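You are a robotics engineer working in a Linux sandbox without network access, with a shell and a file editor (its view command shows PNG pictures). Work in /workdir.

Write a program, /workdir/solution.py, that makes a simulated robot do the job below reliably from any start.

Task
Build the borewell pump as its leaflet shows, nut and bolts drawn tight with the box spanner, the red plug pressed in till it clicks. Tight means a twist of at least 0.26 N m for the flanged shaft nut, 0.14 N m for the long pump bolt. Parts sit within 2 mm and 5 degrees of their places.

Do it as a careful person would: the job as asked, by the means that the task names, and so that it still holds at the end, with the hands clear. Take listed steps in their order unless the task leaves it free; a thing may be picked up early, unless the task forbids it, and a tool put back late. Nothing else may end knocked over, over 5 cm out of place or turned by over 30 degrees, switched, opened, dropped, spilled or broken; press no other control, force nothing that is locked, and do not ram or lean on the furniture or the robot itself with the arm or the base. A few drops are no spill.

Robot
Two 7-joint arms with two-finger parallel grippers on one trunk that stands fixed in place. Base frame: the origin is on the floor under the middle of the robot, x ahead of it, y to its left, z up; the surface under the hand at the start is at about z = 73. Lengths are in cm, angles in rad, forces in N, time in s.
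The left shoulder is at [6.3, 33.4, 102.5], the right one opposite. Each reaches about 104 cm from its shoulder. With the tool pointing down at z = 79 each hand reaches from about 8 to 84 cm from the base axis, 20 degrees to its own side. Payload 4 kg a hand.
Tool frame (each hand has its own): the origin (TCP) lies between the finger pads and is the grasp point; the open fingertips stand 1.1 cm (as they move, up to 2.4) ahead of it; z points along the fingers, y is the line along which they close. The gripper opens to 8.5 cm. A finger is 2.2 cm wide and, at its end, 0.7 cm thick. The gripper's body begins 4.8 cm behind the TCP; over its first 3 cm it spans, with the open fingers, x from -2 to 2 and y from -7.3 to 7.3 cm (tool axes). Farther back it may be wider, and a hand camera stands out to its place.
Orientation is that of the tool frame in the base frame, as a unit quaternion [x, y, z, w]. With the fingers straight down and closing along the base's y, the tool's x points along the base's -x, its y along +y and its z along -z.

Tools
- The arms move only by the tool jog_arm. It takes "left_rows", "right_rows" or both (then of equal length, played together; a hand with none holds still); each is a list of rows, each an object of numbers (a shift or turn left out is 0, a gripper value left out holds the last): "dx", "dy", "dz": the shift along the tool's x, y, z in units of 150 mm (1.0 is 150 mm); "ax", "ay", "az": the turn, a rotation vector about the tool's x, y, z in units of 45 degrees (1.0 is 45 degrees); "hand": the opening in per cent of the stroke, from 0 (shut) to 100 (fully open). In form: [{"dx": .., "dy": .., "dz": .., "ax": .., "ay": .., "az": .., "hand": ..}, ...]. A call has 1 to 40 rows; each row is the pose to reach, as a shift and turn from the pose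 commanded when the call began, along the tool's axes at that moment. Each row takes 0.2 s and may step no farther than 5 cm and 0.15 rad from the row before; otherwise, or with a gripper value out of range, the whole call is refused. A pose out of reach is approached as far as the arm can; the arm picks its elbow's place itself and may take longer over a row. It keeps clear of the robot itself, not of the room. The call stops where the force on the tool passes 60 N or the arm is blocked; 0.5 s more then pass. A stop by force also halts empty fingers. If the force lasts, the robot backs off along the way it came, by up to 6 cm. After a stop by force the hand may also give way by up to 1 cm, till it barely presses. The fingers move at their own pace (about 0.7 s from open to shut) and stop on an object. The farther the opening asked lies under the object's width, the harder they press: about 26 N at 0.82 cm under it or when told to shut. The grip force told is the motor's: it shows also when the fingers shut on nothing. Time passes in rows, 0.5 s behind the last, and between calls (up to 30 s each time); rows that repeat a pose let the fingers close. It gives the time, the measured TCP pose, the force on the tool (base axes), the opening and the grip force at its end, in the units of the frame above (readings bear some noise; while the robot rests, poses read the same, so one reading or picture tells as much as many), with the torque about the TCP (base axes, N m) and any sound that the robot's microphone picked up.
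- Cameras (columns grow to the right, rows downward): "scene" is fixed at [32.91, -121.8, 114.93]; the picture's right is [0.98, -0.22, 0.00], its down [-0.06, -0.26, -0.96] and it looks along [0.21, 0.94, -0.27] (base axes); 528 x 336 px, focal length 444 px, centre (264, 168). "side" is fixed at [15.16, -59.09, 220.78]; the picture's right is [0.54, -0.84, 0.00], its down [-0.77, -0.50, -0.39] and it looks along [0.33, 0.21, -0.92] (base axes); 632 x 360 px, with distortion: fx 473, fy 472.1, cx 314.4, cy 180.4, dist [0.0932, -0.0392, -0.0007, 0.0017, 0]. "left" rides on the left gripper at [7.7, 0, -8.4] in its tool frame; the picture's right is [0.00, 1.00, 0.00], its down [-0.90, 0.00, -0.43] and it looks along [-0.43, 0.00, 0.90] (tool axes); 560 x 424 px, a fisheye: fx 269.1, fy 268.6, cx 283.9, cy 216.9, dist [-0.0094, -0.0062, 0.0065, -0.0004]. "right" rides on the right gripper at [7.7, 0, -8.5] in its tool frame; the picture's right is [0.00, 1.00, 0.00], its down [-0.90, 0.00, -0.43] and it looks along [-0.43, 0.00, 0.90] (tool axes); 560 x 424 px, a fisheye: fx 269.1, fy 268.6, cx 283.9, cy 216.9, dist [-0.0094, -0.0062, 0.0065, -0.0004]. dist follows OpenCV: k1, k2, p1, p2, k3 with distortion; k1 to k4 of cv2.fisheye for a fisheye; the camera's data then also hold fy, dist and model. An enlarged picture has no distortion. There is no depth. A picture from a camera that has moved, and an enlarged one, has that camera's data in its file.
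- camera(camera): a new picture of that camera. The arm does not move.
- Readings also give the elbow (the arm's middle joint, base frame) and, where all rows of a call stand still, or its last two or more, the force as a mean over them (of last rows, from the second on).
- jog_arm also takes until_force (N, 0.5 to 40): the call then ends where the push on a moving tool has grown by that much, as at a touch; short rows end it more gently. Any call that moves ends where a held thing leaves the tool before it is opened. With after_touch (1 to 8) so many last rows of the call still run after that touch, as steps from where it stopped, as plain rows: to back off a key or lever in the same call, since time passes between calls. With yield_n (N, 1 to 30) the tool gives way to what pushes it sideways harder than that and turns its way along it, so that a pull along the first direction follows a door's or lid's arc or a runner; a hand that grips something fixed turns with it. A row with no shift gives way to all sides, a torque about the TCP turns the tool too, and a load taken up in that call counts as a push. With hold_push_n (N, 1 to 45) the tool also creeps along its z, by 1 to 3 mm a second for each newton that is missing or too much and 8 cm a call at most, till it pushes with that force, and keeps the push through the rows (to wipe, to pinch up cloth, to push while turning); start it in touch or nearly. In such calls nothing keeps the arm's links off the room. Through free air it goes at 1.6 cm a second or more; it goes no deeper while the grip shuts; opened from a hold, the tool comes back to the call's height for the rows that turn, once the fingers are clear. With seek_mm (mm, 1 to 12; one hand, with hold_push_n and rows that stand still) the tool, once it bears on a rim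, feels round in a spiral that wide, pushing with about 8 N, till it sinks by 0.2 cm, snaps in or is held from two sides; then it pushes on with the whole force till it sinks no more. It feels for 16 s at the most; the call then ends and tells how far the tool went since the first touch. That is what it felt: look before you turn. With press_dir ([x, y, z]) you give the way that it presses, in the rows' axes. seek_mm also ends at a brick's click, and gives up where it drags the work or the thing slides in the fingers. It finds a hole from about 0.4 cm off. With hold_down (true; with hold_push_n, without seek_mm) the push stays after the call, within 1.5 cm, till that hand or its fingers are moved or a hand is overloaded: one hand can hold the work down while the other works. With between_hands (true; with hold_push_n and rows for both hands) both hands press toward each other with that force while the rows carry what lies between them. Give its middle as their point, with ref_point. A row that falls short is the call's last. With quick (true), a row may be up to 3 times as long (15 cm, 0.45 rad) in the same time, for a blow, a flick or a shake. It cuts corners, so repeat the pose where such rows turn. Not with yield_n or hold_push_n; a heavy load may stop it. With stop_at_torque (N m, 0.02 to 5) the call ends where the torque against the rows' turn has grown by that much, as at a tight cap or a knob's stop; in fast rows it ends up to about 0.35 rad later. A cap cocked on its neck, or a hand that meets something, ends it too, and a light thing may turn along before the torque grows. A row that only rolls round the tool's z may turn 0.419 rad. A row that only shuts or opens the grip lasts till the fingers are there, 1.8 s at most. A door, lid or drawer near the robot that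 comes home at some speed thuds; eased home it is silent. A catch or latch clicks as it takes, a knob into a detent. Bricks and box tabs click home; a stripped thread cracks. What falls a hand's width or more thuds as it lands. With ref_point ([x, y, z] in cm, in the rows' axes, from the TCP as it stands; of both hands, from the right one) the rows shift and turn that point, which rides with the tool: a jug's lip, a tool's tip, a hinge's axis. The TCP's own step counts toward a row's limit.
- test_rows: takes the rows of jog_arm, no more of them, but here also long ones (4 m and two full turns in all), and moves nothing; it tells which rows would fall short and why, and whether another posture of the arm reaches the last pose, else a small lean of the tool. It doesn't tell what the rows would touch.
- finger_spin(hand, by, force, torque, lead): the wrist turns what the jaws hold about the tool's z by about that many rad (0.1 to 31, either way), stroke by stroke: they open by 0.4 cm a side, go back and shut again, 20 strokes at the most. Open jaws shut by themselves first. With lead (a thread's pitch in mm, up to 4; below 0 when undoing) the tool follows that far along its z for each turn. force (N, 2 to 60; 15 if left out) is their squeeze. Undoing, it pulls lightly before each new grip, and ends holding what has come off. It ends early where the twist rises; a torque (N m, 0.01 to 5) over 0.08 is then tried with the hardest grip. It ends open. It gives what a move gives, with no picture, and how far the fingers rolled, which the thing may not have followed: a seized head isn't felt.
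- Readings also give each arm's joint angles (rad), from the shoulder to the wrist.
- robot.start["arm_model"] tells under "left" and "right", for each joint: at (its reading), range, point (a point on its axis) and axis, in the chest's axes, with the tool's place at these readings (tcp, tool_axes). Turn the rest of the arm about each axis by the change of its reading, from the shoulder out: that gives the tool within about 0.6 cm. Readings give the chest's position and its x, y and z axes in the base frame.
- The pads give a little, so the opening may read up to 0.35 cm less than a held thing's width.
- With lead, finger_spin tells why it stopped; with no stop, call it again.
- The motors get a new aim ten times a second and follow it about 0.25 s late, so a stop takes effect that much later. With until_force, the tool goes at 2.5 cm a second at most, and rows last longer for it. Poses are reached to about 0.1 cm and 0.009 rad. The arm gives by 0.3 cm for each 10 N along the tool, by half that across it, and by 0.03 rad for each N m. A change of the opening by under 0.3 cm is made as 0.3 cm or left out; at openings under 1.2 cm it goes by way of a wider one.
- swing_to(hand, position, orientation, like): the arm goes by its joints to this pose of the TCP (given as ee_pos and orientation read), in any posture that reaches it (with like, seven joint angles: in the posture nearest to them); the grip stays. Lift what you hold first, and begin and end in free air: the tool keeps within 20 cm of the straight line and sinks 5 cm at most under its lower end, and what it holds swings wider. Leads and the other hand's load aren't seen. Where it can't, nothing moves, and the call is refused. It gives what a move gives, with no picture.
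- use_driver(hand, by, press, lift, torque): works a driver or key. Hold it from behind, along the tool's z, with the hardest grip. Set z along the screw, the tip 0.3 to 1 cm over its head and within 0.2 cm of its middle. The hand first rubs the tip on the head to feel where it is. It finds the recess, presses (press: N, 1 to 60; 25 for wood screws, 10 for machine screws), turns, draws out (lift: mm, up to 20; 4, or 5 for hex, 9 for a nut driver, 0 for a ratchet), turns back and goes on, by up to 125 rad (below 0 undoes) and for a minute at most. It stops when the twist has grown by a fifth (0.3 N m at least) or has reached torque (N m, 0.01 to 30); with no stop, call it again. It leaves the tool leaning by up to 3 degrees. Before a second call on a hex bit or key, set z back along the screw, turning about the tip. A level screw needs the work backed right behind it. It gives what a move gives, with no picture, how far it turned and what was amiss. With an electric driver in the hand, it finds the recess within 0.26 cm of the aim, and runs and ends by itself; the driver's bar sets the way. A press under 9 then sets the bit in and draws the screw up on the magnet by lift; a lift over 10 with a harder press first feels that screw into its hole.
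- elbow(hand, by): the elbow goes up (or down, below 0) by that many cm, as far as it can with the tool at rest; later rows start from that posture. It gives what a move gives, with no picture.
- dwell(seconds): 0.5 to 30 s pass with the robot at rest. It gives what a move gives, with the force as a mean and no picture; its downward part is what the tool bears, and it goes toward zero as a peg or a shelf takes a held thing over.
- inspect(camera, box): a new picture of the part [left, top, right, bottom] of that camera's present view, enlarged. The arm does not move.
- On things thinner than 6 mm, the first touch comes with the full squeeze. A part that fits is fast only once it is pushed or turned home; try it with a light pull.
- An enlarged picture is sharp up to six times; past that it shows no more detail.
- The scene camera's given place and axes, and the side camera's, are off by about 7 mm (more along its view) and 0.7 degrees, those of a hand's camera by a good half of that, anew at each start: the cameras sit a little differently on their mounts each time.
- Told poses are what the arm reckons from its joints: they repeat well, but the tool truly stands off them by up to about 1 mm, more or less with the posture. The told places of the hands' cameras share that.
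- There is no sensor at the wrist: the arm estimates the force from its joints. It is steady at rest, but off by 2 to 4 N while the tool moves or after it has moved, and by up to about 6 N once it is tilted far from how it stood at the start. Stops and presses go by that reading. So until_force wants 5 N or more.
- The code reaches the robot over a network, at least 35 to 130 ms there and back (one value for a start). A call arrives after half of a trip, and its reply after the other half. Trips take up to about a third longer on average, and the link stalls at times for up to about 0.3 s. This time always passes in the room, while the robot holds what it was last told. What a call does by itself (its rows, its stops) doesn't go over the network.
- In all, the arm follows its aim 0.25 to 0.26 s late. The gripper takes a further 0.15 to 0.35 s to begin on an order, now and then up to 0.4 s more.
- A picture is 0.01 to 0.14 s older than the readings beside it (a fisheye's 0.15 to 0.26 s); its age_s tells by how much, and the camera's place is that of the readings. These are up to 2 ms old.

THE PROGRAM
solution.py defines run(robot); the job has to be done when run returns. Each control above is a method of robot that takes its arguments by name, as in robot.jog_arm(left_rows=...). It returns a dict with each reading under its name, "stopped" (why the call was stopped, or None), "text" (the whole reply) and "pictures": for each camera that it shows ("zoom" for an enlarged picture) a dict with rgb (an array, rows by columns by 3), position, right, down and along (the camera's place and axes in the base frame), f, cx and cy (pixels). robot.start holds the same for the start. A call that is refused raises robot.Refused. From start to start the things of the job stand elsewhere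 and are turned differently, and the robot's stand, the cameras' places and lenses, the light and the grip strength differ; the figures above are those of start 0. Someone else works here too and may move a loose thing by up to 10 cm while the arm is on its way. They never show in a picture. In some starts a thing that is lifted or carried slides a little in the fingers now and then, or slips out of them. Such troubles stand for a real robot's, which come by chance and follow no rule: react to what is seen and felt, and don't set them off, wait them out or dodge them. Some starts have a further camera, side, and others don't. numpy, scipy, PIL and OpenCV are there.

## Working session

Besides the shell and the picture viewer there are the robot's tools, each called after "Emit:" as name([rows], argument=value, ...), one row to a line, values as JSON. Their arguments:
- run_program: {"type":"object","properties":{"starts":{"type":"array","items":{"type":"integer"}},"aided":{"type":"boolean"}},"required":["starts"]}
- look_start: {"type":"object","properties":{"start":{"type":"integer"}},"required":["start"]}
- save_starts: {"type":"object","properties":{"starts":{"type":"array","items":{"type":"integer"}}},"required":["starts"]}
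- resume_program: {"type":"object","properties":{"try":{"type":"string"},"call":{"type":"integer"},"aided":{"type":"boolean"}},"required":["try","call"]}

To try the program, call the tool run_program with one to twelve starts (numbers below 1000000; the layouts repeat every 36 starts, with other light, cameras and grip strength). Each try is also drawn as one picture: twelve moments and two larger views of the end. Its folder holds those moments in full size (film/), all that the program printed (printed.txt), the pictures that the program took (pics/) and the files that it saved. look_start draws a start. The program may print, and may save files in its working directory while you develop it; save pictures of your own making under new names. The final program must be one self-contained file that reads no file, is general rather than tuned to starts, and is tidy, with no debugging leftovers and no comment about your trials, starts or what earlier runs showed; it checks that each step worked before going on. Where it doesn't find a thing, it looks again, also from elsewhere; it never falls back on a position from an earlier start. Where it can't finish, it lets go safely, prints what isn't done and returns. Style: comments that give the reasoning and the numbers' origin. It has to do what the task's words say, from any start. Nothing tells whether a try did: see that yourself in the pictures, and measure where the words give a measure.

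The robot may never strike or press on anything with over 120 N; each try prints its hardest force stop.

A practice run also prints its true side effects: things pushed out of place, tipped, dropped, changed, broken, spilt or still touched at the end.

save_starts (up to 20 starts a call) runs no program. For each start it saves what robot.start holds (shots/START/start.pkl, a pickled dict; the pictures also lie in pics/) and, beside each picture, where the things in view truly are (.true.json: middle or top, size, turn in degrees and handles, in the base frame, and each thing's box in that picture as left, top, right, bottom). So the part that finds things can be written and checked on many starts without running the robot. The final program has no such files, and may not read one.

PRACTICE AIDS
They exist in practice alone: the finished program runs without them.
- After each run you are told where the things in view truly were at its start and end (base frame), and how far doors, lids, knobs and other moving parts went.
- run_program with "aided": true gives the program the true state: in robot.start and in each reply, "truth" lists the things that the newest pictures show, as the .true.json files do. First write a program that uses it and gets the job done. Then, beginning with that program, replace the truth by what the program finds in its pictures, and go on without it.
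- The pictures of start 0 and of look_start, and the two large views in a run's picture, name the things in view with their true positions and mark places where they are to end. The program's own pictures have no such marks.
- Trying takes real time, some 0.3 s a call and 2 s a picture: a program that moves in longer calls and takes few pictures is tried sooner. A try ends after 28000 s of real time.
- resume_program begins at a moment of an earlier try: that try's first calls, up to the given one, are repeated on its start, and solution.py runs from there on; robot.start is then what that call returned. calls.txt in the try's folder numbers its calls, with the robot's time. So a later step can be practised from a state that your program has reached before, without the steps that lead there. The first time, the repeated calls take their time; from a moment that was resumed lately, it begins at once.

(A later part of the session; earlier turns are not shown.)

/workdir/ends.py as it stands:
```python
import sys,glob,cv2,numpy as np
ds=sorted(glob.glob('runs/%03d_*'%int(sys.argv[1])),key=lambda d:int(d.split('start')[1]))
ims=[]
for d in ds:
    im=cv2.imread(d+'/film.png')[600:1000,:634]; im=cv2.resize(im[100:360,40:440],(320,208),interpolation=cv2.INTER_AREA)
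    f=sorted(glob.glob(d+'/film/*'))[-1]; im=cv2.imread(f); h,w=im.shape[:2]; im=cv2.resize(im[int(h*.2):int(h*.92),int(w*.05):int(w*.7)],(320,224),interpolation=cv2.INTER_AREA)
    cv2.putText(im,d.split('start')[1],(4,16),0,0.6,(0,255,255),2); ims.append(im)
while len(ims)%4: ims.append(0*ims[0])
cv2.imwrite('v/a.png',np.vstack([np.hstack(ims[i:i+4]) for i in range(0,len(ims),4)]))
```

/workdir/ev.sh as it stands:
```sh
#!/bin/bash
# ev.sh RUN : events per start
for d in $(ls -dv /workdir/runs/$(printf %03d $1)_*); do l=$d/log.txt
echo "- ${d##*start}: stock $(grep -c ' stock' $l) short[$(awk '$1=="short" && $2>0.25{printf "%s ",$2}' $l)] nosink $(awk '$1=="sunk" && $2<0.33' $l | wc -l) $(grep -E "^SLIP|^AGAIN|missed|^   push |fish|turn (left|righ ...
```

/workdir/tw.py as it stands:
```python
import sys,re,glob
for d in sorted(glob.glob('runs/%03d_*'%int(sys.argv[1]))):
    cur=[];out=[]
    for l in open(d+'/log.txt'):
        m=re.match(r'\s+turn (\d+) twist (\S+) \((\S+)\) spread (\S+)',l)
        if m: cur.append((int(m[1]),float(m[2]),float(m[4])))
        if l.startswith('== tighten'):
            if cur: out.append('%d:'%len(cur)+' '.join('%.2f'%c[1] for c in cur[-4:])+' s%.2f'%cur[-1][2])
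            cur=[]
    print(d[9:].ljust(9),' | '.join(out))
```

Emit:
run_program(starts=[113,114,115,116,117,118,119,120,121,122,123,124])

```text
start 113: the program ran to its end; ended at 1781 s after 651 calls; force stops 0; side effects: none; picture: runs/075_start113/film.png
truly, at the start (base frame, cm): fibre thrust washer middle [63.7, -3.8, 74.7], turned -90.0 degrees; black stage impeller middle [50.6, -35.6, 74.0], turned 2.0 degrees; cream diffuser bowl middle [52.7, -6.8, 74.2], turned -50.0 degrees; black stage impeller middle [37.9, -24.9, 74.0], turned -93.0 degrees; cream diffuser bowl middle [32.4, -52.3, 74.2], turned -169.0 degrees; black stage impeller middle [73.4, -27.2, 74.0], turned 81.0 degrees; cream diffuser bowl middle [69.0, -15.8, 74.2], turned -98.0 degrees; black stage impeller middle [68.7, 14.0, 74.0], turned -31.0 degrees; cream diffuser bowl middle [52.5, -42.8, 74.2], turned 4.0 degrees; bronze shaft sleeve middle [56.9, 7.9, 73.6], turned 0.0 degrees; grey valve body middle [65.7, -33.3, 74.9], turned -176.0 degrees; blue valve poppet middle [54.5, 18.4, 74.3], turned -108.0 degrees; brass discharge head middle [77.0, -55.0, 75.1], turned 7.0 degrees; flanged shaft nut middle [63.9, -9.8, 74.4], turned -86.0 degrees; long pump bolt middle [71.8, 4.5, 81.7], turned -90.0 degrees; long pump bolt middle [72.2, 0.4, 81.7], turned -90.0 degrees
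truly, at the end (base frame, cm): fibre thrust washer middle [57.6, -25.0, 77.4], turned -81.0 degrees; black stage impeller middle [57.5, -25.0, 80.6], turned -32.0 degrees; cream diffuser bowl middle [57.5, -25.0, 82.8], turned -70.0 degrees; black stage impeller middle [57.5, -25.0, 78.6], turned -94.0 degrees; cream diffuser bowl middle [57.5, -25.0, 78.8], turned -124.0 degrees; black stage impeller middle [57.5, -25.0, 82.6], turned 87.0 degrees; cream diffuser bowl middle [57.4, -25.0, 84.8], turned -103.0 degrees; black stage impeller middle [57.5, -25.0, 84.6], turned 20.0 degrees; cream diffuser bowl middle [57.5, -25.0, 80.8], turned 25.0 degrees; bronze shaft sleeve middle [57.5, -25.0, 86.2], turned -37.0 degrees; grey valve body middle [57.4, -25.0, 87.5], turned 165.0 degrees; blue valve poppet middle [57.4, -25.0, 89.6], turned -147.0 degrees; brass discharge head middle [57.5, -25.0, 91.1], turned 90.0 degrees; flanged shaft nut middle [57.5, -25.0, 87.3], turned -116.0 degrees; long pump bolt middle [57.5, -29.0, 84.2], turned 163.0 degrees; long pump bolt middle [57.5, -21.0, 84.2], turned 129.0 degrees
The pump is built.

start 114: the program ran to its end; ended at 1774 s after 666 calls; force stops 0; side effects: none; picture: runs/075_start114/film.png
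truly, at the start (base frame, cm): fibre thrust washer middle [63.7, -3.8, 74.7], turned -90.0 degrees; black stage impeller middle [27.8, 7.5, 74.0], turned -58.0 degrees; cream diffuser bowl middle [41.7, -53.5, 74.2], turned -93.0 degrees; black stage impeller middle [44.0, 9.3, 74.0], turned -111.0 degrees; cream diffuser bowl middle [45.1, -31.6, 74.2], turned -76.0 degrees; black stage impeller middle [48.8, -13.5, 74.0], turned 147.0 degrees; cream diffuser bowl middle [55.0, -45.7, 74.2], turned -165.0 degrees; black stage impeller middle [73.5, -20.7, 74.0], turned -113.0 degrees; cream diffuser bowl middle [65.4, -47.8, 74.2], turned 53.0 degrees; bronze shaft sleeve middle [53.8, 1.9, 73.6], turned 59.0 degrees; grey valve body middle [30.2, -35.6, 74.9], turned -3.0 degrees; blue valve poppet middle [62.4, 13.8, 74.3], turned -52.0 degrees; brass discharge head middle [69.1, -62.8, 75.1], turned -118.0 degrees; flanged shaft nut middle [63.7, -8.5, 74.7], turned -90.0 degrees; long pump bolt middle [71.8, 4.5, 81.7], turned -90.0 degrees; long pump bolt middle [72.2, 0.4, 81.7], turned -90.0 degrees
truly, at the end (base frame, cm): fibre thrust washer middle [57.5, -25.0, 77.4], turned -79.0 degrees; black stage impeller middle [57.5, -25.0, 78.6], turned -89.0 degrees; cream diffuser bowl middle [57.5, -24.9, 80.8], turned -52.0 degrees; black stage impeller middle [57.5, -25.0, 82.6], turned -152.0 degrees; cream diffuser bowl middle [57.5, -25.0, 78.8], turned -71.0 degrees; black stage impeller middle [57.5, -25.0, 80.6], turned 149.0 degrees; cream diffuser bowl middle [57.5, -25.0, 82.8], turned -139.0 degrees; black stage impeller middle [57.5, -25.0, 84.6], turned -93.0 degrees; cream diffuser bowl middle [57.5, -24.9, 84.8], turned 76.0 degrees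; bronze shaft sleeve middle [57.5, -24.9, 86.2], turned 26.0 degrees; grey valve body middle [57.5, -24.9, 87.5], turned -17.0 degrees; blue valve poppet middle [57.5, -24.9, 89.6], turned -73.0 degrees; brass discharge head middle [57.5, -25.0, 91.1], turned -90.0 degrees; flanged shaft nut middle [57.5, -25.0, 87.3], turned -117.0 degrees; long pump bolt middle [57.5, -29.0, 84.2], turned -180.0 degrees; long pump bolt middle [57.5, -21.0, 84.2], turned 167.0 degrees
The pump is built.

start 115: the program ran to its end; ended at 1766 s after 685 calls; force stops 0; side effects: none; picture: runs/075_start115/film.png
truly, at the start (base frame, cm): fibre thrust washer middle [63.7, -3.8, 74.7], turned -90.0 degrees; black stage impeller middle [64.7, 12.1, 74.0], turned 105.0 degrees; cream diffuser bowl middle [60.8, -40.7, 74.2], turned -102.0 degrees; black stage impeller middle [66.9, -17.1, 74.0], turned 158.0 degrees; cream diffuser bowl middle [70.9, -27.2, 74.2], turned 176.0 degrees; black stage impeller middle [51.8, -38.5, 74.0], turned 42.0 degrees; cream diffuser bowl middle [69.4, -40.6, 74.2], turned -176.0 degrees; black stage impeller middle [41.2, -29.0, 74.0], turned -38.0 degrees; cream diffuser bowl middle [51.0, -62.2, 74.2], turned 0.0 degrees; bronze shaft sleeve middle [46.5, -4.6, 73.6], turned 11.0 degrees; grey valve body middle [73.4, -61.7, 74.9], turned -15.0 degrees; blue valve poppet middle [41.8, 3.2, 74.3], turned 63.0 degrees; brass discharge head middle [49.5, -49.7, 75.1], turned -76.0 degrees; flanged shaft nut middle [63.6, -8.4, 74.7], turned -95.0 degrees; long pump bolt middle [71.8, 4.5, 81.7], turned -90.0 degrees; long pump bolt middle [72.2, 0.4, 81.7], turned -90.0 degrees
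truly, at the end (base frame, cm): fibre thrust washer middle [57.5, -25.0, 77.4], turned -81.0 degrees; black stage impeller middle [57.5, -25.0, 84.6], turned 145.0 degrees; cream diffuser bowl middle [57.5, -25.0, 80.8], turned -77.0 degrees; black stage impeller middle [57.5, -25.0, 82.6], turned 145.0 degrees; cream diffuser bowl middle [57.5, -25.1, 84.8], turned -179.0 degrees; black stage impeller middle [57.5, -25.0, 80.6], turned 30.0 degrees; cream diffuser bowl middle [57.5, -25.1, 82.8], turned -162.0 degrees; black stage impeller middle [57.5, -25.0, 78.6], turned -28.0 degrees; cream diffuser bowl middle [57.5, -25.0, 78.8], turned 40.0 degrees; bronze shaft sleeve middle [57.5, -25.0, 86.2], turned -20.0 degrees; grey valve body middle [57.5, -25.1, 87.5], turned 15.0 degrees; blue valve poppet middle [57.5, -25.1, 89.6], turned 28.0 degrees; brass discharge head middle [57.5, -25.0, 91.1], turned -90.0 degrees; flanged shaft nut middle [57.5, -25.0, 87.3], turned -137.0 degrees; long pump bolt middle [57.5, -29.0, 84.2], turned -103.0 degrees; long pump bolt middle [57.5, -21.0, 84.2], turned 101.0 degrees
The pump is built.

start 116: the program ran to its end; ended at 1884 s after 756 calls; force stops 0; side effects: none; picture: runs/075_start116/film.png
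truly, at the start (base frame, cm): fibre thrust washer middle [63.7, -3.8, 74.7], turned -90.0 degrees; black stage impeller middle [63.8, 14.0, 74.0], turned -69.0 degrees; cream diffuser bowl middle [46.0, -34.0, 74.2], turned -108.0 degrees; black stage impeller middle [37.8, -10.2, 74.0], turned -110.0 degrees; cream diffuser bowl middle [40.4, -56.4, 74.2], turned -66.0 degrees; black stage impeller middle [55.1, -39.7, 74.0], turned 100.0 degrees; cream diffuser bowl middle [51.7, -10.3, 74.2], turned -86.0 degrees; black stage impeller middle [66.1, -17.2, 74.0], turned -82.0 degrees; cream diffuser bowl middle [49.5, -53.9, 74.2], turned -170.0 degrees; bronze shaft sleeve middle [40.7, 11.3, 73.6], turned 83.0 degrees; grey valve body middle [43.2, -66.6, 74.9], turned 78.0 degrees; blue valve poppet middle [84.2, -0.4, 74.3], turned 173.0 degrees; brass discharge head middle [67.6, -47.9, 75.1], turned 27.0 degrees; flanged shaft nut middle [63.7, -8.5, 74.7], turned -90.0 degrees; long pump bolt middle [71.8, 4.5, 81.7], turned -90.0 degrees; long pump bolt middle [72.2, 0.4, 81.7], turned -90.0 degrees
truly, at the end (base frame, cm): fibre thrust washer middle [57.5, -25.0, 77.4], turned -80.0 degrees; black stage impeller middle [57.5, -25.0, 84.6], turned -95.0 degrees; cream diffuser bowl middle [57.5, -25.0, 78.8], turned -98.0 degrees; black stage impeller middle [57.5, -25.0, 78.6], turned -152.0 degrees; cream diffuser bowl middle [57.5, -25.0, 80.8], turned 9.0 degrees; black stage impeller middle [57.5, -25.0, 80.6], turned 91.0 degrees; cream diffuser bowl middle [57.5, -25.1, 84.8], turned -97.0 degrees; black stage impeller middle [57.5, -25.0, 82.6], turned 27.0 degrees; cream diffuser bowl middle [57.6, -25.0, 82.8], turned -135.0 degrees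; bronze shaft sleeve middle [57.5, -25.1, 86.2], turned 27.0 degrees; grey valve body middle [57.5, -25.0, 87.5], turned 127.0 degrees; blue valve poppet middle [57.5, -25.0, 89.6], turned 97.0 degrees; brass discharge head middle [57.5, -25.0, 91.1], turned 90.0 degrees; flanged shaft nut middle [57.5, -25.0, 87.3], turned -142.0 degrees; long pump bolt middle [57.5, -29.0, 84.2], turned -107.0 degrees; long pump bolt middle [57.5, -21.0, 84.2], turned 130.0 degrees
The pump is built.

start 117: the program ran to its end; ended at 2307 s after 795 calls; force stops 0; side effects: none; picture: runs/075_start117/film.png
truly, at the start (base frame, cm): fibre thrust washer middle [63.7, -3.8, 74.7], turned -90.0 degrees; black stage impeller middle [81.2, 0.0, 74.0], turned 10.0 degrees; cream diffuser bowl middle [41.8, -26.2, 74.2], turned 97.0 degrees; black stage impeller middle [38.8, 7.2, 74.0], turned 37.0 degrees; cream diffuser bowl middle [63.7, -64.1, 74.2], turned 110.0 degrees; black stage impeller middle [65.6, -36.0, 74.0], turned 122.0 degrees; cream diffuser bowl middle [69.2, -20.8, 74.2], turned 101.0 degrees; black stage impeller middle [53.9, 5.9, 74.0], turned -9.0 degrees; cream diffuser bowl middle [46.3, -50.5, 74.2], turned -45.0 degrees; bronze shaft sleeve middle [45.5, 1.2, 73.6], turned 94.0 degrees; grey valve body middle [55.9, -39.7, 74.9], turned 88.0 degrees; blue valve poppet middle [77.5, 10.9, 74.3], turned 61.0 degrees; brass discharge head middle [69.1, -47.4, 75.1], turned -21.0 degrees; flanged shaft nut middle [63.7, -8.5, 74.7], turned -90.0 degrees; long pump bolt middle [71.8, 4.5, 81.7], turned -90.0 degrees; long pump bolt middle [72.2, 0.4, 81.7], turned -90.0 degrees
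truly, at the end (base frame, cm): fibre thrust washer middle [57.5, -25.0, 77.4], turned -80.0 degrees; black stage impeller middle [57.5, -25.0, 84.6], turned -91.0 degrees; cream diffuser bowl middle [57.5, -24.9, 78.8], turned 97.0 degrees; black stage impeller middle [57.5, -25.0, 78.6], turned -31.0 degrees; cream diffuser bowl middle [57.5, -24.9, 84.8], turned 144.0 degrees; black stage impeller middle [57.5, -25.0, 80.6], turned 148.0 degrees; cream diffuser bowl middle [57.5, -24.9, 82.8], turned 80.0 degrees; black stage impeller middle [57.5, -25.0, 82.6], turned -29.0 degrees; cream diffuser bowl middle [57.5, -24.9, 80.8], turned -16.0 degrees; bronze shaft sleeve middle [57.5, -25.0, 86.2], turned 60.0 degrees; grey valve body middle [57.5, -25.0, 87.5], turned 103.0 degrees; blue valve poppet middle [57.5, -24.9, 89.6], turned 175.0 degrees; brass discharge head middle [57.5, -25.0, 91.1], turned 90.0 degrees; flanged shaft nut middle [57.5, -25.0, 87.3], turned -112.0 degrees; long pump bolt middle [57.5, -29.0, 84.2], turned 157.0 degrees; long pump bolt middle [57.5, -21.0, 84.2], turned 126.0 degrees
The pump is built.

start 118: the program ran to its end; ended at 1753 s after 674 calls; force stops 0; side effects: none; picture: runs/075_start118/film.png
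truly, at the start (base frame, cm): fibre thrust washer middle [63.7, -3.8, 74.7], turned -95.0 degrees; black stage impeller middle [43.8, -7.7, 74.0], turned -25.0 degrees; cream diffuser bowl middle [51.5, -37.3, 74.2], turned -25.0 degrees; black stage impeller middle [50.3, -15.8, 74.0], turned -147.0 degrees; cream diffuser bowl middle [54.0, -53.3, 74.2], turned -98.0 degrees; black stage impeller middle [69.9, -17.3, 74.0], turned 77.0 degrees; cream diffuser bowl middle [61.1, -42.0, 74.2], turned -164.0 degrees; black stage impeller middle [69.1, -28.7, 74.0], turned 4.0 degrees; cream diffuser bowl middle [38.2, -37.8, 74.2], turned -158.0 degrees; bronze shaft sleeve middle [53.6, -9.4, 73.6], turned -41.0 degrees; grey valve body middle [36.1, -23.7, 74.9], turned -64.0 degrees; blue valve poppet middle [63.3, 9.1, 74.3], turned -106.0 degrees; brass discharge head middle [44.4, -65.6, 75.1], turned 72.0 degrees; flanged shaft nut middle [63.7, -8.5, 74.7], turned -90.0 degrees; long pump bolt middle [71.8, 4.5, 81.7], turned -90.0 degrees; long pump bolt middle [72.2, 0.4, 81.7], turned -90.0 degrees
truly, at the end (base frame, cm): fibre thrust washer middle [57.5, -25.0, 77.4], turned -83.0 degrees; black stage impeller middle [57.5, -25.0, 78.6], turned -31.0 degrees; cream diffuser bowl middle [57.4, -25.0, 80.8], turned -2.0 degrees; black stage impeller middle [57.5, -25.0, 80.6], turned -148.0 degrees; cream diffuser bowl middle [57.5, -25.0, 82.8], turned -67.0 degrees; black stage impeller middle [57.5, -25.0, 84.6], turned 90.0 degrees; cream diffuser bowl middle [57.5, -25.0, 84.8], turned -153.0 degrees; black stage impeller middle [57.5, -25.0, 82.6], turned 32.0 degrees; cream diffuser bowl middle [57.5, -25.0, 78.8], turned -143.0 degrees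; bronze shaft sleeve middle [57.5, -25.0, 86.2], turned -42.0 degrees; grey valve body middle [57.5, -25.0, 87.5], turned -73.0 degrees; blue valve poppet middle [57.5, -25.0, 89.6], turned -105.0 degrees; brass discharge head middle [57.5, -25.0, 91.1], turned 90.0 degrees; flanged shaft nut middle [57.5, -25.0, 87.3], turned -109.0 degrees; long pump bolt middle [57.5, -29.0, 84.2], turned 175.0 degrees; long pump bolt middle [57.5, -21.0, 84.2], turned 145.0 degrees
The pump is built.

start 119: the program ran to its end; ended at 2078 s after 809 calls; force stops 0; side effects: none; picture: runs/075_start119/film.png
truly, at the start (base frame, cm): fibre thrust washer middle [63.7, -3.8, 74.7], turned -90.0 degrees; black stage impeller middle [63.0, 10.7, 74.0], turned -70.0 degrees; cream diffuser bowl middle [58.8, -36.6, 74.2], turned 176.0 degrees; black stage impeller middle [30.8, 1.5, 74.0], turned 109.0 degrees; cream diffuser bowl middle [67.6, -33.9, 74.2], turned 147.0 degrees; black stage impeller middle [31.4, -23.8, 74.0], turned -104.0 degrees; cream diffuser bowl middle [40.3, -47.6, 74.2], turned 71.0 degrees; black stage impeller middle [51.7, -3.7, 74.0], turned 105.0 degrees; cream diffuser bowl middle [54.3, -53.6, 74.2], turned 19.0 degrees; bronze shaft sleeve middle [77.4, 1.2, 73.6], turned -35.0 degrees; grey valve body middle [68.9, -17.0, 74.9], turned 90.0 degrees; blue valve poppet middle [63.0, 18.0, 74.3], turned -8.0 degrees; brass discharge head middle [57.9, -71.0, 75.1], turned -13.0 degrees; flanged shaft nut middle [63.7, -8.5, 74.7], turned -90.0 degrees; long pump bolt middle [71.8, 4.5, 81.7], turned -90.0 degrees; long pump bolt middle [72.2, 0.4, 81.7], turned -90.0 degrees
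truly, at the end (base frame, cm): fibre thrust washer middle [57.5, -25.0, 77.4], turned -80.0 degrees; black stage impeller middle [57.5, -25.0, 84.6], turned -92.0 degrees; cream diffuser bowl middle [57.5, -25.0, 82.8], turned -174.0 degrees; black stage impeller middle [57.5, -25.0, 80.6], turned 88.0 degrees; cream diffuser bowl middle [57.5, -25.0, 84.8], turned 167.0 degrees; black stage impeller middle [57.5, -25.0, 78.6], turned -151.0 degrees; cream diffuser bowl middle [57.5, -25.0, 78.8], turned 101.0 degrees; black stage impeller middle [57.5, -25.0, 82.6], turned 89.0 degrees; cream diffuser bowl middle [57.5, -25.0, 80.8], turned 49.0 degrees; bronze shaft sleeve middle [57.5, -24.9, 86.2], turned -150.0 degrees; grey valve body middle [57.5, -24.9, 87.5], turned 86.0 degrees; blue valve poppet middle [57.5, -25.0, 89.6], turned -37.0 degrees; brass discharge head middle [57.5, -25.0, 91.1], turned 90.0 degrees; flanged shaft nut middle [57.5, -25.0, 87.3], turned -119.0 degrees; long pump bolt middle [57.5, -29.0, 84.2], turned -160.0 degrees; long pump bolt middle [57.5, -21.0, 84.2], turned 137.0 degrees
The pump is built.

start 120: the program ran to its end; ended at 1828 s after 680 calls; force stops 0; side effects: none; picture: runs/075_start120/film.png
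truly, at the start (base frame, cm): fibre thrust washer middle [63.7, -3.8, 74.7], turned -90.0 degrees; black stage impeller middle [47.2, 12.9, 74.0], turned 99.0 degrees; cream diffuser bowl middle [47.2, -22.3, 74.2], turned 161.0 degrees; black stage impeller middle [35.3, -14.4, 74.0], turned 119.0 degrees; cream diffuser bowl middle [73.2, -45.1, 74.2], turned 67.0 degrees; black stage impeller middle [54.5, -12.0, 74.0], turned -135.0 degrees; cream diffuser bowl middle [67.6, -35.0, 74.2], turned 179.0 degrees; black stage impeller middle [47.5, 4.6, 74.0], turned 113.0 degrees; cream diffuser bowl middle [71.1, -66.7, 74.2], turned 22.0 degrees; bronze shaft sleeve middle [74.8, -18.7, 73.6], turned -38.0 degrees; grey valve body middle [39.8, -66.9, 74.9], turned 88.0 degrees; blue valve poppet middle [42.8, -9.2, 74.3], turned -110.0 degrees; brass discharge head middle [58.1, -38.1, 75.1], turned -175.0 degrees; flanged shaft nut middle [63.7, -8.5, 74.7], turned -90.0 degrees; long pump bolt middle [71.8, 4.5, 81.7], turned -90.0 degrees; long pump bolt middle [72.2, 0.4, 81.7], turned -90.0 degrees
truly, at the end (base frame, cm): fibre thrust washer middle [57.5, -25.0, 77.4], turned -80.0 degrees; black stage impeller middle [57.5, -25.0, 84.6], turned 32.0 degrees; cream diffuser bowl middle [57.5, -25.0, 78.8], turned 166.0 degrees; black stage impeller middle [57.5, -25.0, 78.6], turned 89.0 degrees; cream diffuser bowl middle [57.5, -25.0, 82.8], turned 118.0 degrees; black stage impeller middle [57.5, -25.0, 80.6], turned -152.0 degrees; cream diffuser bowl middle [57.5, -25.0, 80.8], turned -149.0 degrees; black stage impeller middle [57.5, -25.0, 82.6], turned 87.0 degrees; cream diffuser bowl middle [57.5, -24.9, 84.8], turned 58.0 degrees;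 bronze shaft sleeve middle [57.5, -25.0, 86.2], turned 6.0 degrees; grey valve body middle [57.5, -25.0, 87.5], turned 144.0 degrees; blue valve poppet middle [57.4, -25.0, 89.6], turned -135.0 degrees; brass discharge head middle [57.5, -25.0, 91.1], turned -90.0 degrees; flanged shaft nut middle [57.5, -25.0, 87.3], turned -113.0 degrees; long pump bolt middle [57.5, -29.0, 84.2], turned -172.0 degrees; long pump bolt middle [57.5, -21.0, 84.2], turned 130.0 degrees
The pump is built.

start 121: the program ran to its end; ended at 1695 s after 655 calls; force stops 0; side effects: none; picture: runs/075_start121/film.png
truly, at the start (base frame, cm): fibre thrust washer middle [63.7, -3.8, 74.7], turned -90.0 degrees; black stage impeller middle [55.7, -12.9, 74.0], turned -96.0 degrees; cream diffuser bowl middle [69.3, -28.1, 74.2], turned 136.0 degrees; black stage impeller middle [43.7, 7.2, 74.0], turned 103.0 degrees; cream diffuser bowl middle [51.9, -39.4, 74.2], turned 64.0 degrees; black stage impeller middle [44.5, -14.5, 74.0], turned -41.0 degrees; cream diffuser bowl middle [42.2, -61.2, 74.2], turned 176.0 degrees; black stage impeller middle [56.2, 0.2, 74.0], turned -157.0 degrees; cream diffuser bowl middle [67.7, -37.1, 74.2], turned 84.0 degrees; bronze shaft sleeve middle [58.2, 12.1, 73.6], turned 4.0 degrees; grey valve body middle [37.2, -40.8, 74.9], turned 133.0 degrees; blue valve poppet middle [42.7, -2.5, 74.3], turned -107.0 degrees; brass discharge head middle [62.5, -45.0, 75.1], turned 1.0 degrees; flanged shaft nut middle [63.7, -8.5, 74.7], turned -90.0 degrees; long pump bolt middle [71.8, 4.5, 81.7], turned -90.0 degrees; long pump bolt middle [72.2, 0.4, 81.7], turned -90.0 degrees
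truly, at the end (base frame, cm): fibre thrust washer middle [57.5, -25.0, 77.4], turned 38.0 degrees; black stage impeller middle [57.5, -25.0, 80.6], turned -90.0 degrees; cream diffuser bowl middle [57.5, -25.0, 84.8], turned 141.0 degrees; black stage impeller middle [57.5, -25.0, 82.6], turned 84.0 degrees; cream diffuser bowl middle [57.5, -25.0, 80.8], turned 99.0 degrees; black stage impeller middle [57.5, -25.0, 78.6], turned -29.0 degrees; cream diffuser bowl middle [57.5, -25.0, 78.8], turned -140.0 degrees; black stage impeller middle [57.5, -25.0, 84.6], turned 146.0 degrees; cream diffuser bowl middle [57.5, -25.0, 82.8], turned 94.0 degrees; bronze shaft sleeve middle [57.5, -25.0, 86.2], turned -39.0 degrees; grey valve body middle [57.5, -25.0, 87.5], turned 152.0 degrees; blue valve poppet middle [57.5, -24.9, 89.6], turned -137.0 degrees; brass discharge head middle [57.5, -25.0, 91.1], turned -90.0 degrees; flanged shaft nut middle [57.5, -25.0, 87.3], turned -122.0 degrees; long pump bolt middle [57.5, -29.0, 84.2], turned 180.0 degrees; long pump bolt middle [57.5, -21.0, 84.2], turned 128.0 degrees
The pump is built.

start 122: the program ran to its end; ended at 1749 s after 671 calls; force stops 0; side effects: none; picture: runs/075_start122/film.png
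truly, at the start (base frame, cm): fibre thrust washer middle [68.7, -13.8, 74.7], turned -90.0 degrees; black stage impeller middle [52.0, -40.1, 74.0], turned 58.0 degrees; cream diffuser bowl middle [37.6, -35.5, 74.2], turned 149.0 degrees; black stage impeller middle [47.3, -7.0, 74.0], turned 17.0 degrees; cream diffuser bowl middle [59.7, -79.2, 74.2], turned 164.0 degrees; black stage impeller middle [60.4, -6.2, 74.0], turned -19.0 degrees; cream diffuser bowl middle [72.2, -29.9, 74.2], turned -175.0 degrees; black stage impeller middle [70.3, 8.4, 74.0], turned -90.0 degrees; cream diffuser bowl middle [54.9, -57.2, 74.2], turned -103.0 degrees; bronze shaft sleeve middle [51.8, 4.2, 73.6], turned 35.0 degrees; grey valve body middle [63.3, -50.3, 74.9], turned 98.0 degrees; blue valve poppet middle [52.3, -32.5, 74.3], turned -44.0 degrees; brass discharge head middle [67.1, -68.2, 75.1], turned 3.0 degrees; flanged shaft nut middle [68.7, -18.5, 74.7], turned -90.0 degrees; long pump bolt middle [76.8, -5.5, 81.7], turned -90.0 degrees; long pump bolt middle [77.2, -9.6, 81.7], turned -90.0 degrees
truly, at the end (base frame, cm): fibre thrust washer middle [62.5, -35.0, 77.4], turned -81.0 degrees; black stage impeller middle [62.5, -35.0, 78.6], turned 88.0 degrees; cream diffuser bowl middle [62.5, -35.0, 78.8], turned 139.0 degrees; black stage impeller middle [62.5, -35.0, 80.6], turned -33.0 degrees; cream diffuser bowl middle [62.5, -35.0, 84.8], turned -157.0 degrees; black stage impeller middle [62.5, -35.0, 82.6], turned -31.0 degrees; cream diffuser bowl middle [62.5, -35.0, 82.8], turned -60.0 degrees; black stage impeller middle [62.5, -35.0, 84.6], turned -93.0 degrees; cream diffuser bowl middle [62.5, -35.0, 80.8], turned -78.0 degrees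; bronze shaft sleeve middle [62.5, -35.0, 86.2], turned -11.0 degrees; grey valve body middle [62.5, -35.0, 87.5], turned 113.0 degrees; blue valve poppet middle [62.5, -35.0, 89.6], turned -48.0 degrees; brass discharge head middle [62.5, -35.0, 91.1], turned 90.0 degrees; flanged shaft nut middle [62.5, -35.0, 87.3], turned -143.0 degrees; long pump bolt middle [62.5, -39.0, 84.2], turned 140.0 degrees; long pump bolt middle [62.5, -31.0, 84.2], turned 138.0 degrees
The pump is built.

start 123: the program ran to its end; ended at 1787 s after 663 calls; force stops 0; side effects: none; picture: runs/075_start123/film.png
truly, at the start (base frame, cm): fibre thrust washer middle [63.7, -3.8, 74.7], turned -90.0 degrees; black stage impeller middle [55.7, -10.6, 74.0], turned 39.0 degrees; cream diffuser bowl middle [36.3, -52.4, 74.2], turned -161.0 degrees; black stage impeller middle [70.3, -20.6, 74.0], turned 141.0 degrees; cream diffuser bowl middle [53.0, -41.2, 74.2], turned 135.0 degrees; black stage impeller middle [67.2, 17.1, 74.0], turned -134.0 degrees; cream diffuser bowl middle [46.3, -30.8, 74.2], turned -85.0 degrees; black stage impeller middle [43.5, 4.3, 74.0], turned 151.0 degrees; cream diffuser bowl middle [57.1, -72.1, 74.2], turned -32.0 degrees; bronze shaft sleeve middle [75.0, 14.8, 73.6], turned 24.0 degrees; grey valve body middle [53.7, -54.9, 74.9], turned 136.0 degrees; blue valve poppet middle [58.9, 10.6, 74.3], turned 32.0 degrees; brass discharge head middle [64.0, -38.3, 75.1], turned -168.0 degrees; flanged shaft nut middle [63.7, -8.5, 74.7], turned -90.0 degrees; long pump bolt middle [71.8, 4.5, 81.7], turned -90.0 degrees; long pump bolt middle [72.2, 0.4, 81.7], turned -90.0 degrees
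truly, at the end (base frame, cm): fibre thrust washer middle [57.5, -25.0, 77.4], turned -84.0 degrees; black stage impeller middle [57.5, -25.0, 80.6], turned 29.0 degrees; cream diffuser bowl middle [57.5, -24.9, 78.8], turned -121.0 degrees; black stage impeller middle [57.5, -25.0, 82.6], turned 150.0 degrees; cream diffuser bowl middle [57.5, -24.9, 82.8], turned 155.0 degrees; black stage impeller middle [57.5, -25.0, 84.6], turned -153.0 degrees; cream diffuser bowl middle [57.5, -25.0, 80.8], turned -60.0 degrees; black stage impeller middle [57.5, -25.0, 78.6], turned 90.0 degrees; cream diffuser bowl middle [57.5, -24.9, 84.8], turned 13.0 degrees; bronze shaft sleeve middle [57.5, -25.0, 86.2], turned 80.0 degrees; grey valve body middle [57.5, -24.9, 87.5], turned 170.0 degrees; blue valve poppet middle [57.5, -24.9, 89.6], turned 2.0 degrees; brass discharge head middle [57.5, -25.0, 91.1], turned -90.0 degrees; flanged shaft nut middle [57.5, -25.0, 87.3], turned -123.0 degrees; long pump bolt middle [57.5, -29.0, 84.2], turned -175.0 degrees; long pump bolt middle [57.5, -21.0, 84.2], turned 168.0 degrees
The pump is built.

start 124: the program ran to its end; ended at 2172 s after 873 calls; force stops 0; side effects: none; picture: runs/075_start124/film.png
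truly, at the start (base frame, cm): fibre thrust washer middle [63.7, -3.8, 74.7], turned -90.0 degrees; black stage impeller middle [68.9, -29.8, 74.0], turned 49.0 degrees; cream diffuser bowl middle [42.3, -18.7, 74.2], turned -169.0 degrees; black stage impeller middle [79.1, 10.3, 74.0], turned -11.0 degrees; cream diffuser bowl middle [33.0, -31.2, 74.2], turned 121.0 degrees; black stage impeller middle [54.8, -11.5, 74.0], turned 132.0 degrees; cream diffuser bowl middle [71.5, -19.7, 74.2], turned 108.0 degrees; black stage impeller middle [59.2, 14.3, 74.0], turned -173.0 degrees; cream diffuser bowl middle [72.5, -50.7, 74.2], turned 145.0 degrees; bronze shaft sleeve middle [48.8, -9.8, 73.6], turned -140.0 degrees; grey valve body middle [66.7, -38.7, 74.9], turned -151.0 degrees; blue valve poppet middle [55.6, 21.1, 74.3], turned 20.0 degrees; brass discharge head middle [51.7, -37.9, 75.1], turned 46.0 degrees; flanged shaft nut middle [63.7, -8.5, 74.7], turned -90.0 degrees; long pump bolt middle [71.8, 4.5, 81.7], turned -90.0 degrees; long pump bolt middle [72.2, 0.4, 81.7], turned -90.0 degrees
truly, at the end (base frame, cm): fibre thrust washer middle [57.5, -25.0, 77.4], turned -80.0 degrees; black stage impeller middle [57.5, -25.0, 80.6], turned 30.0 degrees; cream diffuser bowl middle [57.5, -25.0, 80.8], turned 176.0 degrees; black stage impeller middle [57.5, -25.0, 84.6], turned -93.0 degrees; cream diffuser bowl middle [57.5, -25.0, 78.8], turned 106.0 degrees; black stage impeller middle [57.5, -25.0, 78.6], turned 87.0 degrees; cream diffuser bowl middle [57.5, -25.0, 82.8], turned 122.0 degrees; black stage impeller middle [57.5, -25.0, 82.6], turned 144.0 degrees; cream diffuser bowl middle [57.5, -25.1, 84.8], turned 169.0 degrees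; bronze shaft sleeve middle [57.5, -25.0, 86.2], turned -172.0 degrees; grey valve body middle [57.5, -25.0, 87.5], turned -137.0 degrees; blue valve poppet middle [57.5, -25.0, 89.6], turned -19.0 degrees; brass discharge head middle [57.5, -25.0, 91.1], turned 90.0 degrees; flanged shaft nut middle [57.5, -25.0, 87.3], turned -136.0 degrees; long pump bolt middle [57.5, -29.0, 84.2], turned -100.0 degrees; long pump bolt middle [57.5, -21.0, 84.2], turned 117.0 degrees
The pump is built.
```

```bash
cd /workdir; ./ev.sh 075 | cut -c1-200 | head -80; python3 tw.py 075; python3 ends.py 075
```

```text
- 3: stock 1 short[] nosink 0 
- 4: stock 1 short[] nosink 0 
- 5: stock 1 short[] nosink 0 
- 6: stock 3 short[2.02 ] nosink 1 SLIP impeller;
- 7: stock 1 short[2.73 ] nosink 0 SLIP head;
- 10: stock 1 short[] nosink 1 
- 11: stock 1 short[2.81 2.84 ] nosink 0  fish sleeve ; turn left sleeve 0 -> 0;
- 12: stock 1 short[] nosink 0 SLIP bolt;
- 13: stock 1 short[2.66 ] nosink 0 
- 16: stock 3 short[2.61 2.67 ] nosink 0 SLIP impeller;SLIP impeller; turn left impeller 0 -> 0;SLIP head;
- 19: stock 3 short[] nosink 0 
- 25: stock 4 short[] nosink 0  missed 3.6 ;SLIP sleeve; turn right spanner 0 -> 0;SLIP bolt; missed 0.35 ;
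start113  8:0.43 0.64 0.63 0.72 s0.07 | 13:0.71 0.71 0.69 0.86 s0.07 | 22:0.56 0.73 0.76 0.75 s0.07
start114  8:0.36 0.59 0.63 0.86 s0.10 | 11:0.52 0.61 0.69 0.96 s0.10 | 17:0.56 0.04 0.67 0.66 s0.06
start115  13:-0.04 1.04 1.02 1.07 s0.07 | 9:0.96 0.77 1.03 1.06 s0.07 | 42:0.34 0.45 0.91 1.47 s0.36
start116  12:0.75 1.01 1.08 1.18 s0.07 | 9:0.70 0.77 0.84 0.88 s0.07 | 53:0.57 0.53 0.74 1.29 s0.11
start117  7:0.61 0.53 0.60 0.75 s0.08 | 12:0.58 0.50 0.44 0.66 s0.08 | 19:0.49 0.60 0.79 0.86 s0.08
start118  7:0.77 0.82 1.14 1.03 s0.07 | 10:0.53 0.71 0.84 0.92 s0.11 | 21:0.34 0.44 0.64 0.84 s0.07
start119  9:0.47 0.50 0.65 0.68 s0.30 | 8:0.37 0.44 0.44 0.69 s0.06 | 16:0.47 0.37 0.04 0.58 s0.06
start120  8:0.34 0.52 0.41 0.72 s0.12 | 5:0.39 0.54 0.63 0.56 s0.08 | 26:0.69 0.66 0.91 0.89 s0.12
start121  9:0.49 0.52 0.49 0.83 s0.15 | 7:0.34 0.24 0.37 0.55 s0.11 | 33:0.45 0.63 0.55 0.63 s0.06
start122  12:0.62 0.84 1.00 1.05 s0.08 | 12:0.65 0.59 0.81 0.81 s0.08 | 26:0.77 0.76 1.02 1.08 s0.08
start123  9:0.64 0.57 0.63 0.72 s0.07 | 9:0.38 0.58 0.52 0.71 s0.07 | 14:0.61 0.49 0.63 0.77 s0.07
start124  11:1.04 1.19 1.22 1.42 s0.08 | 8:0.80 0.80 0.81 0.97 s0.08 | 53:0.52 0.48 0.77 1.42 s0.28
```

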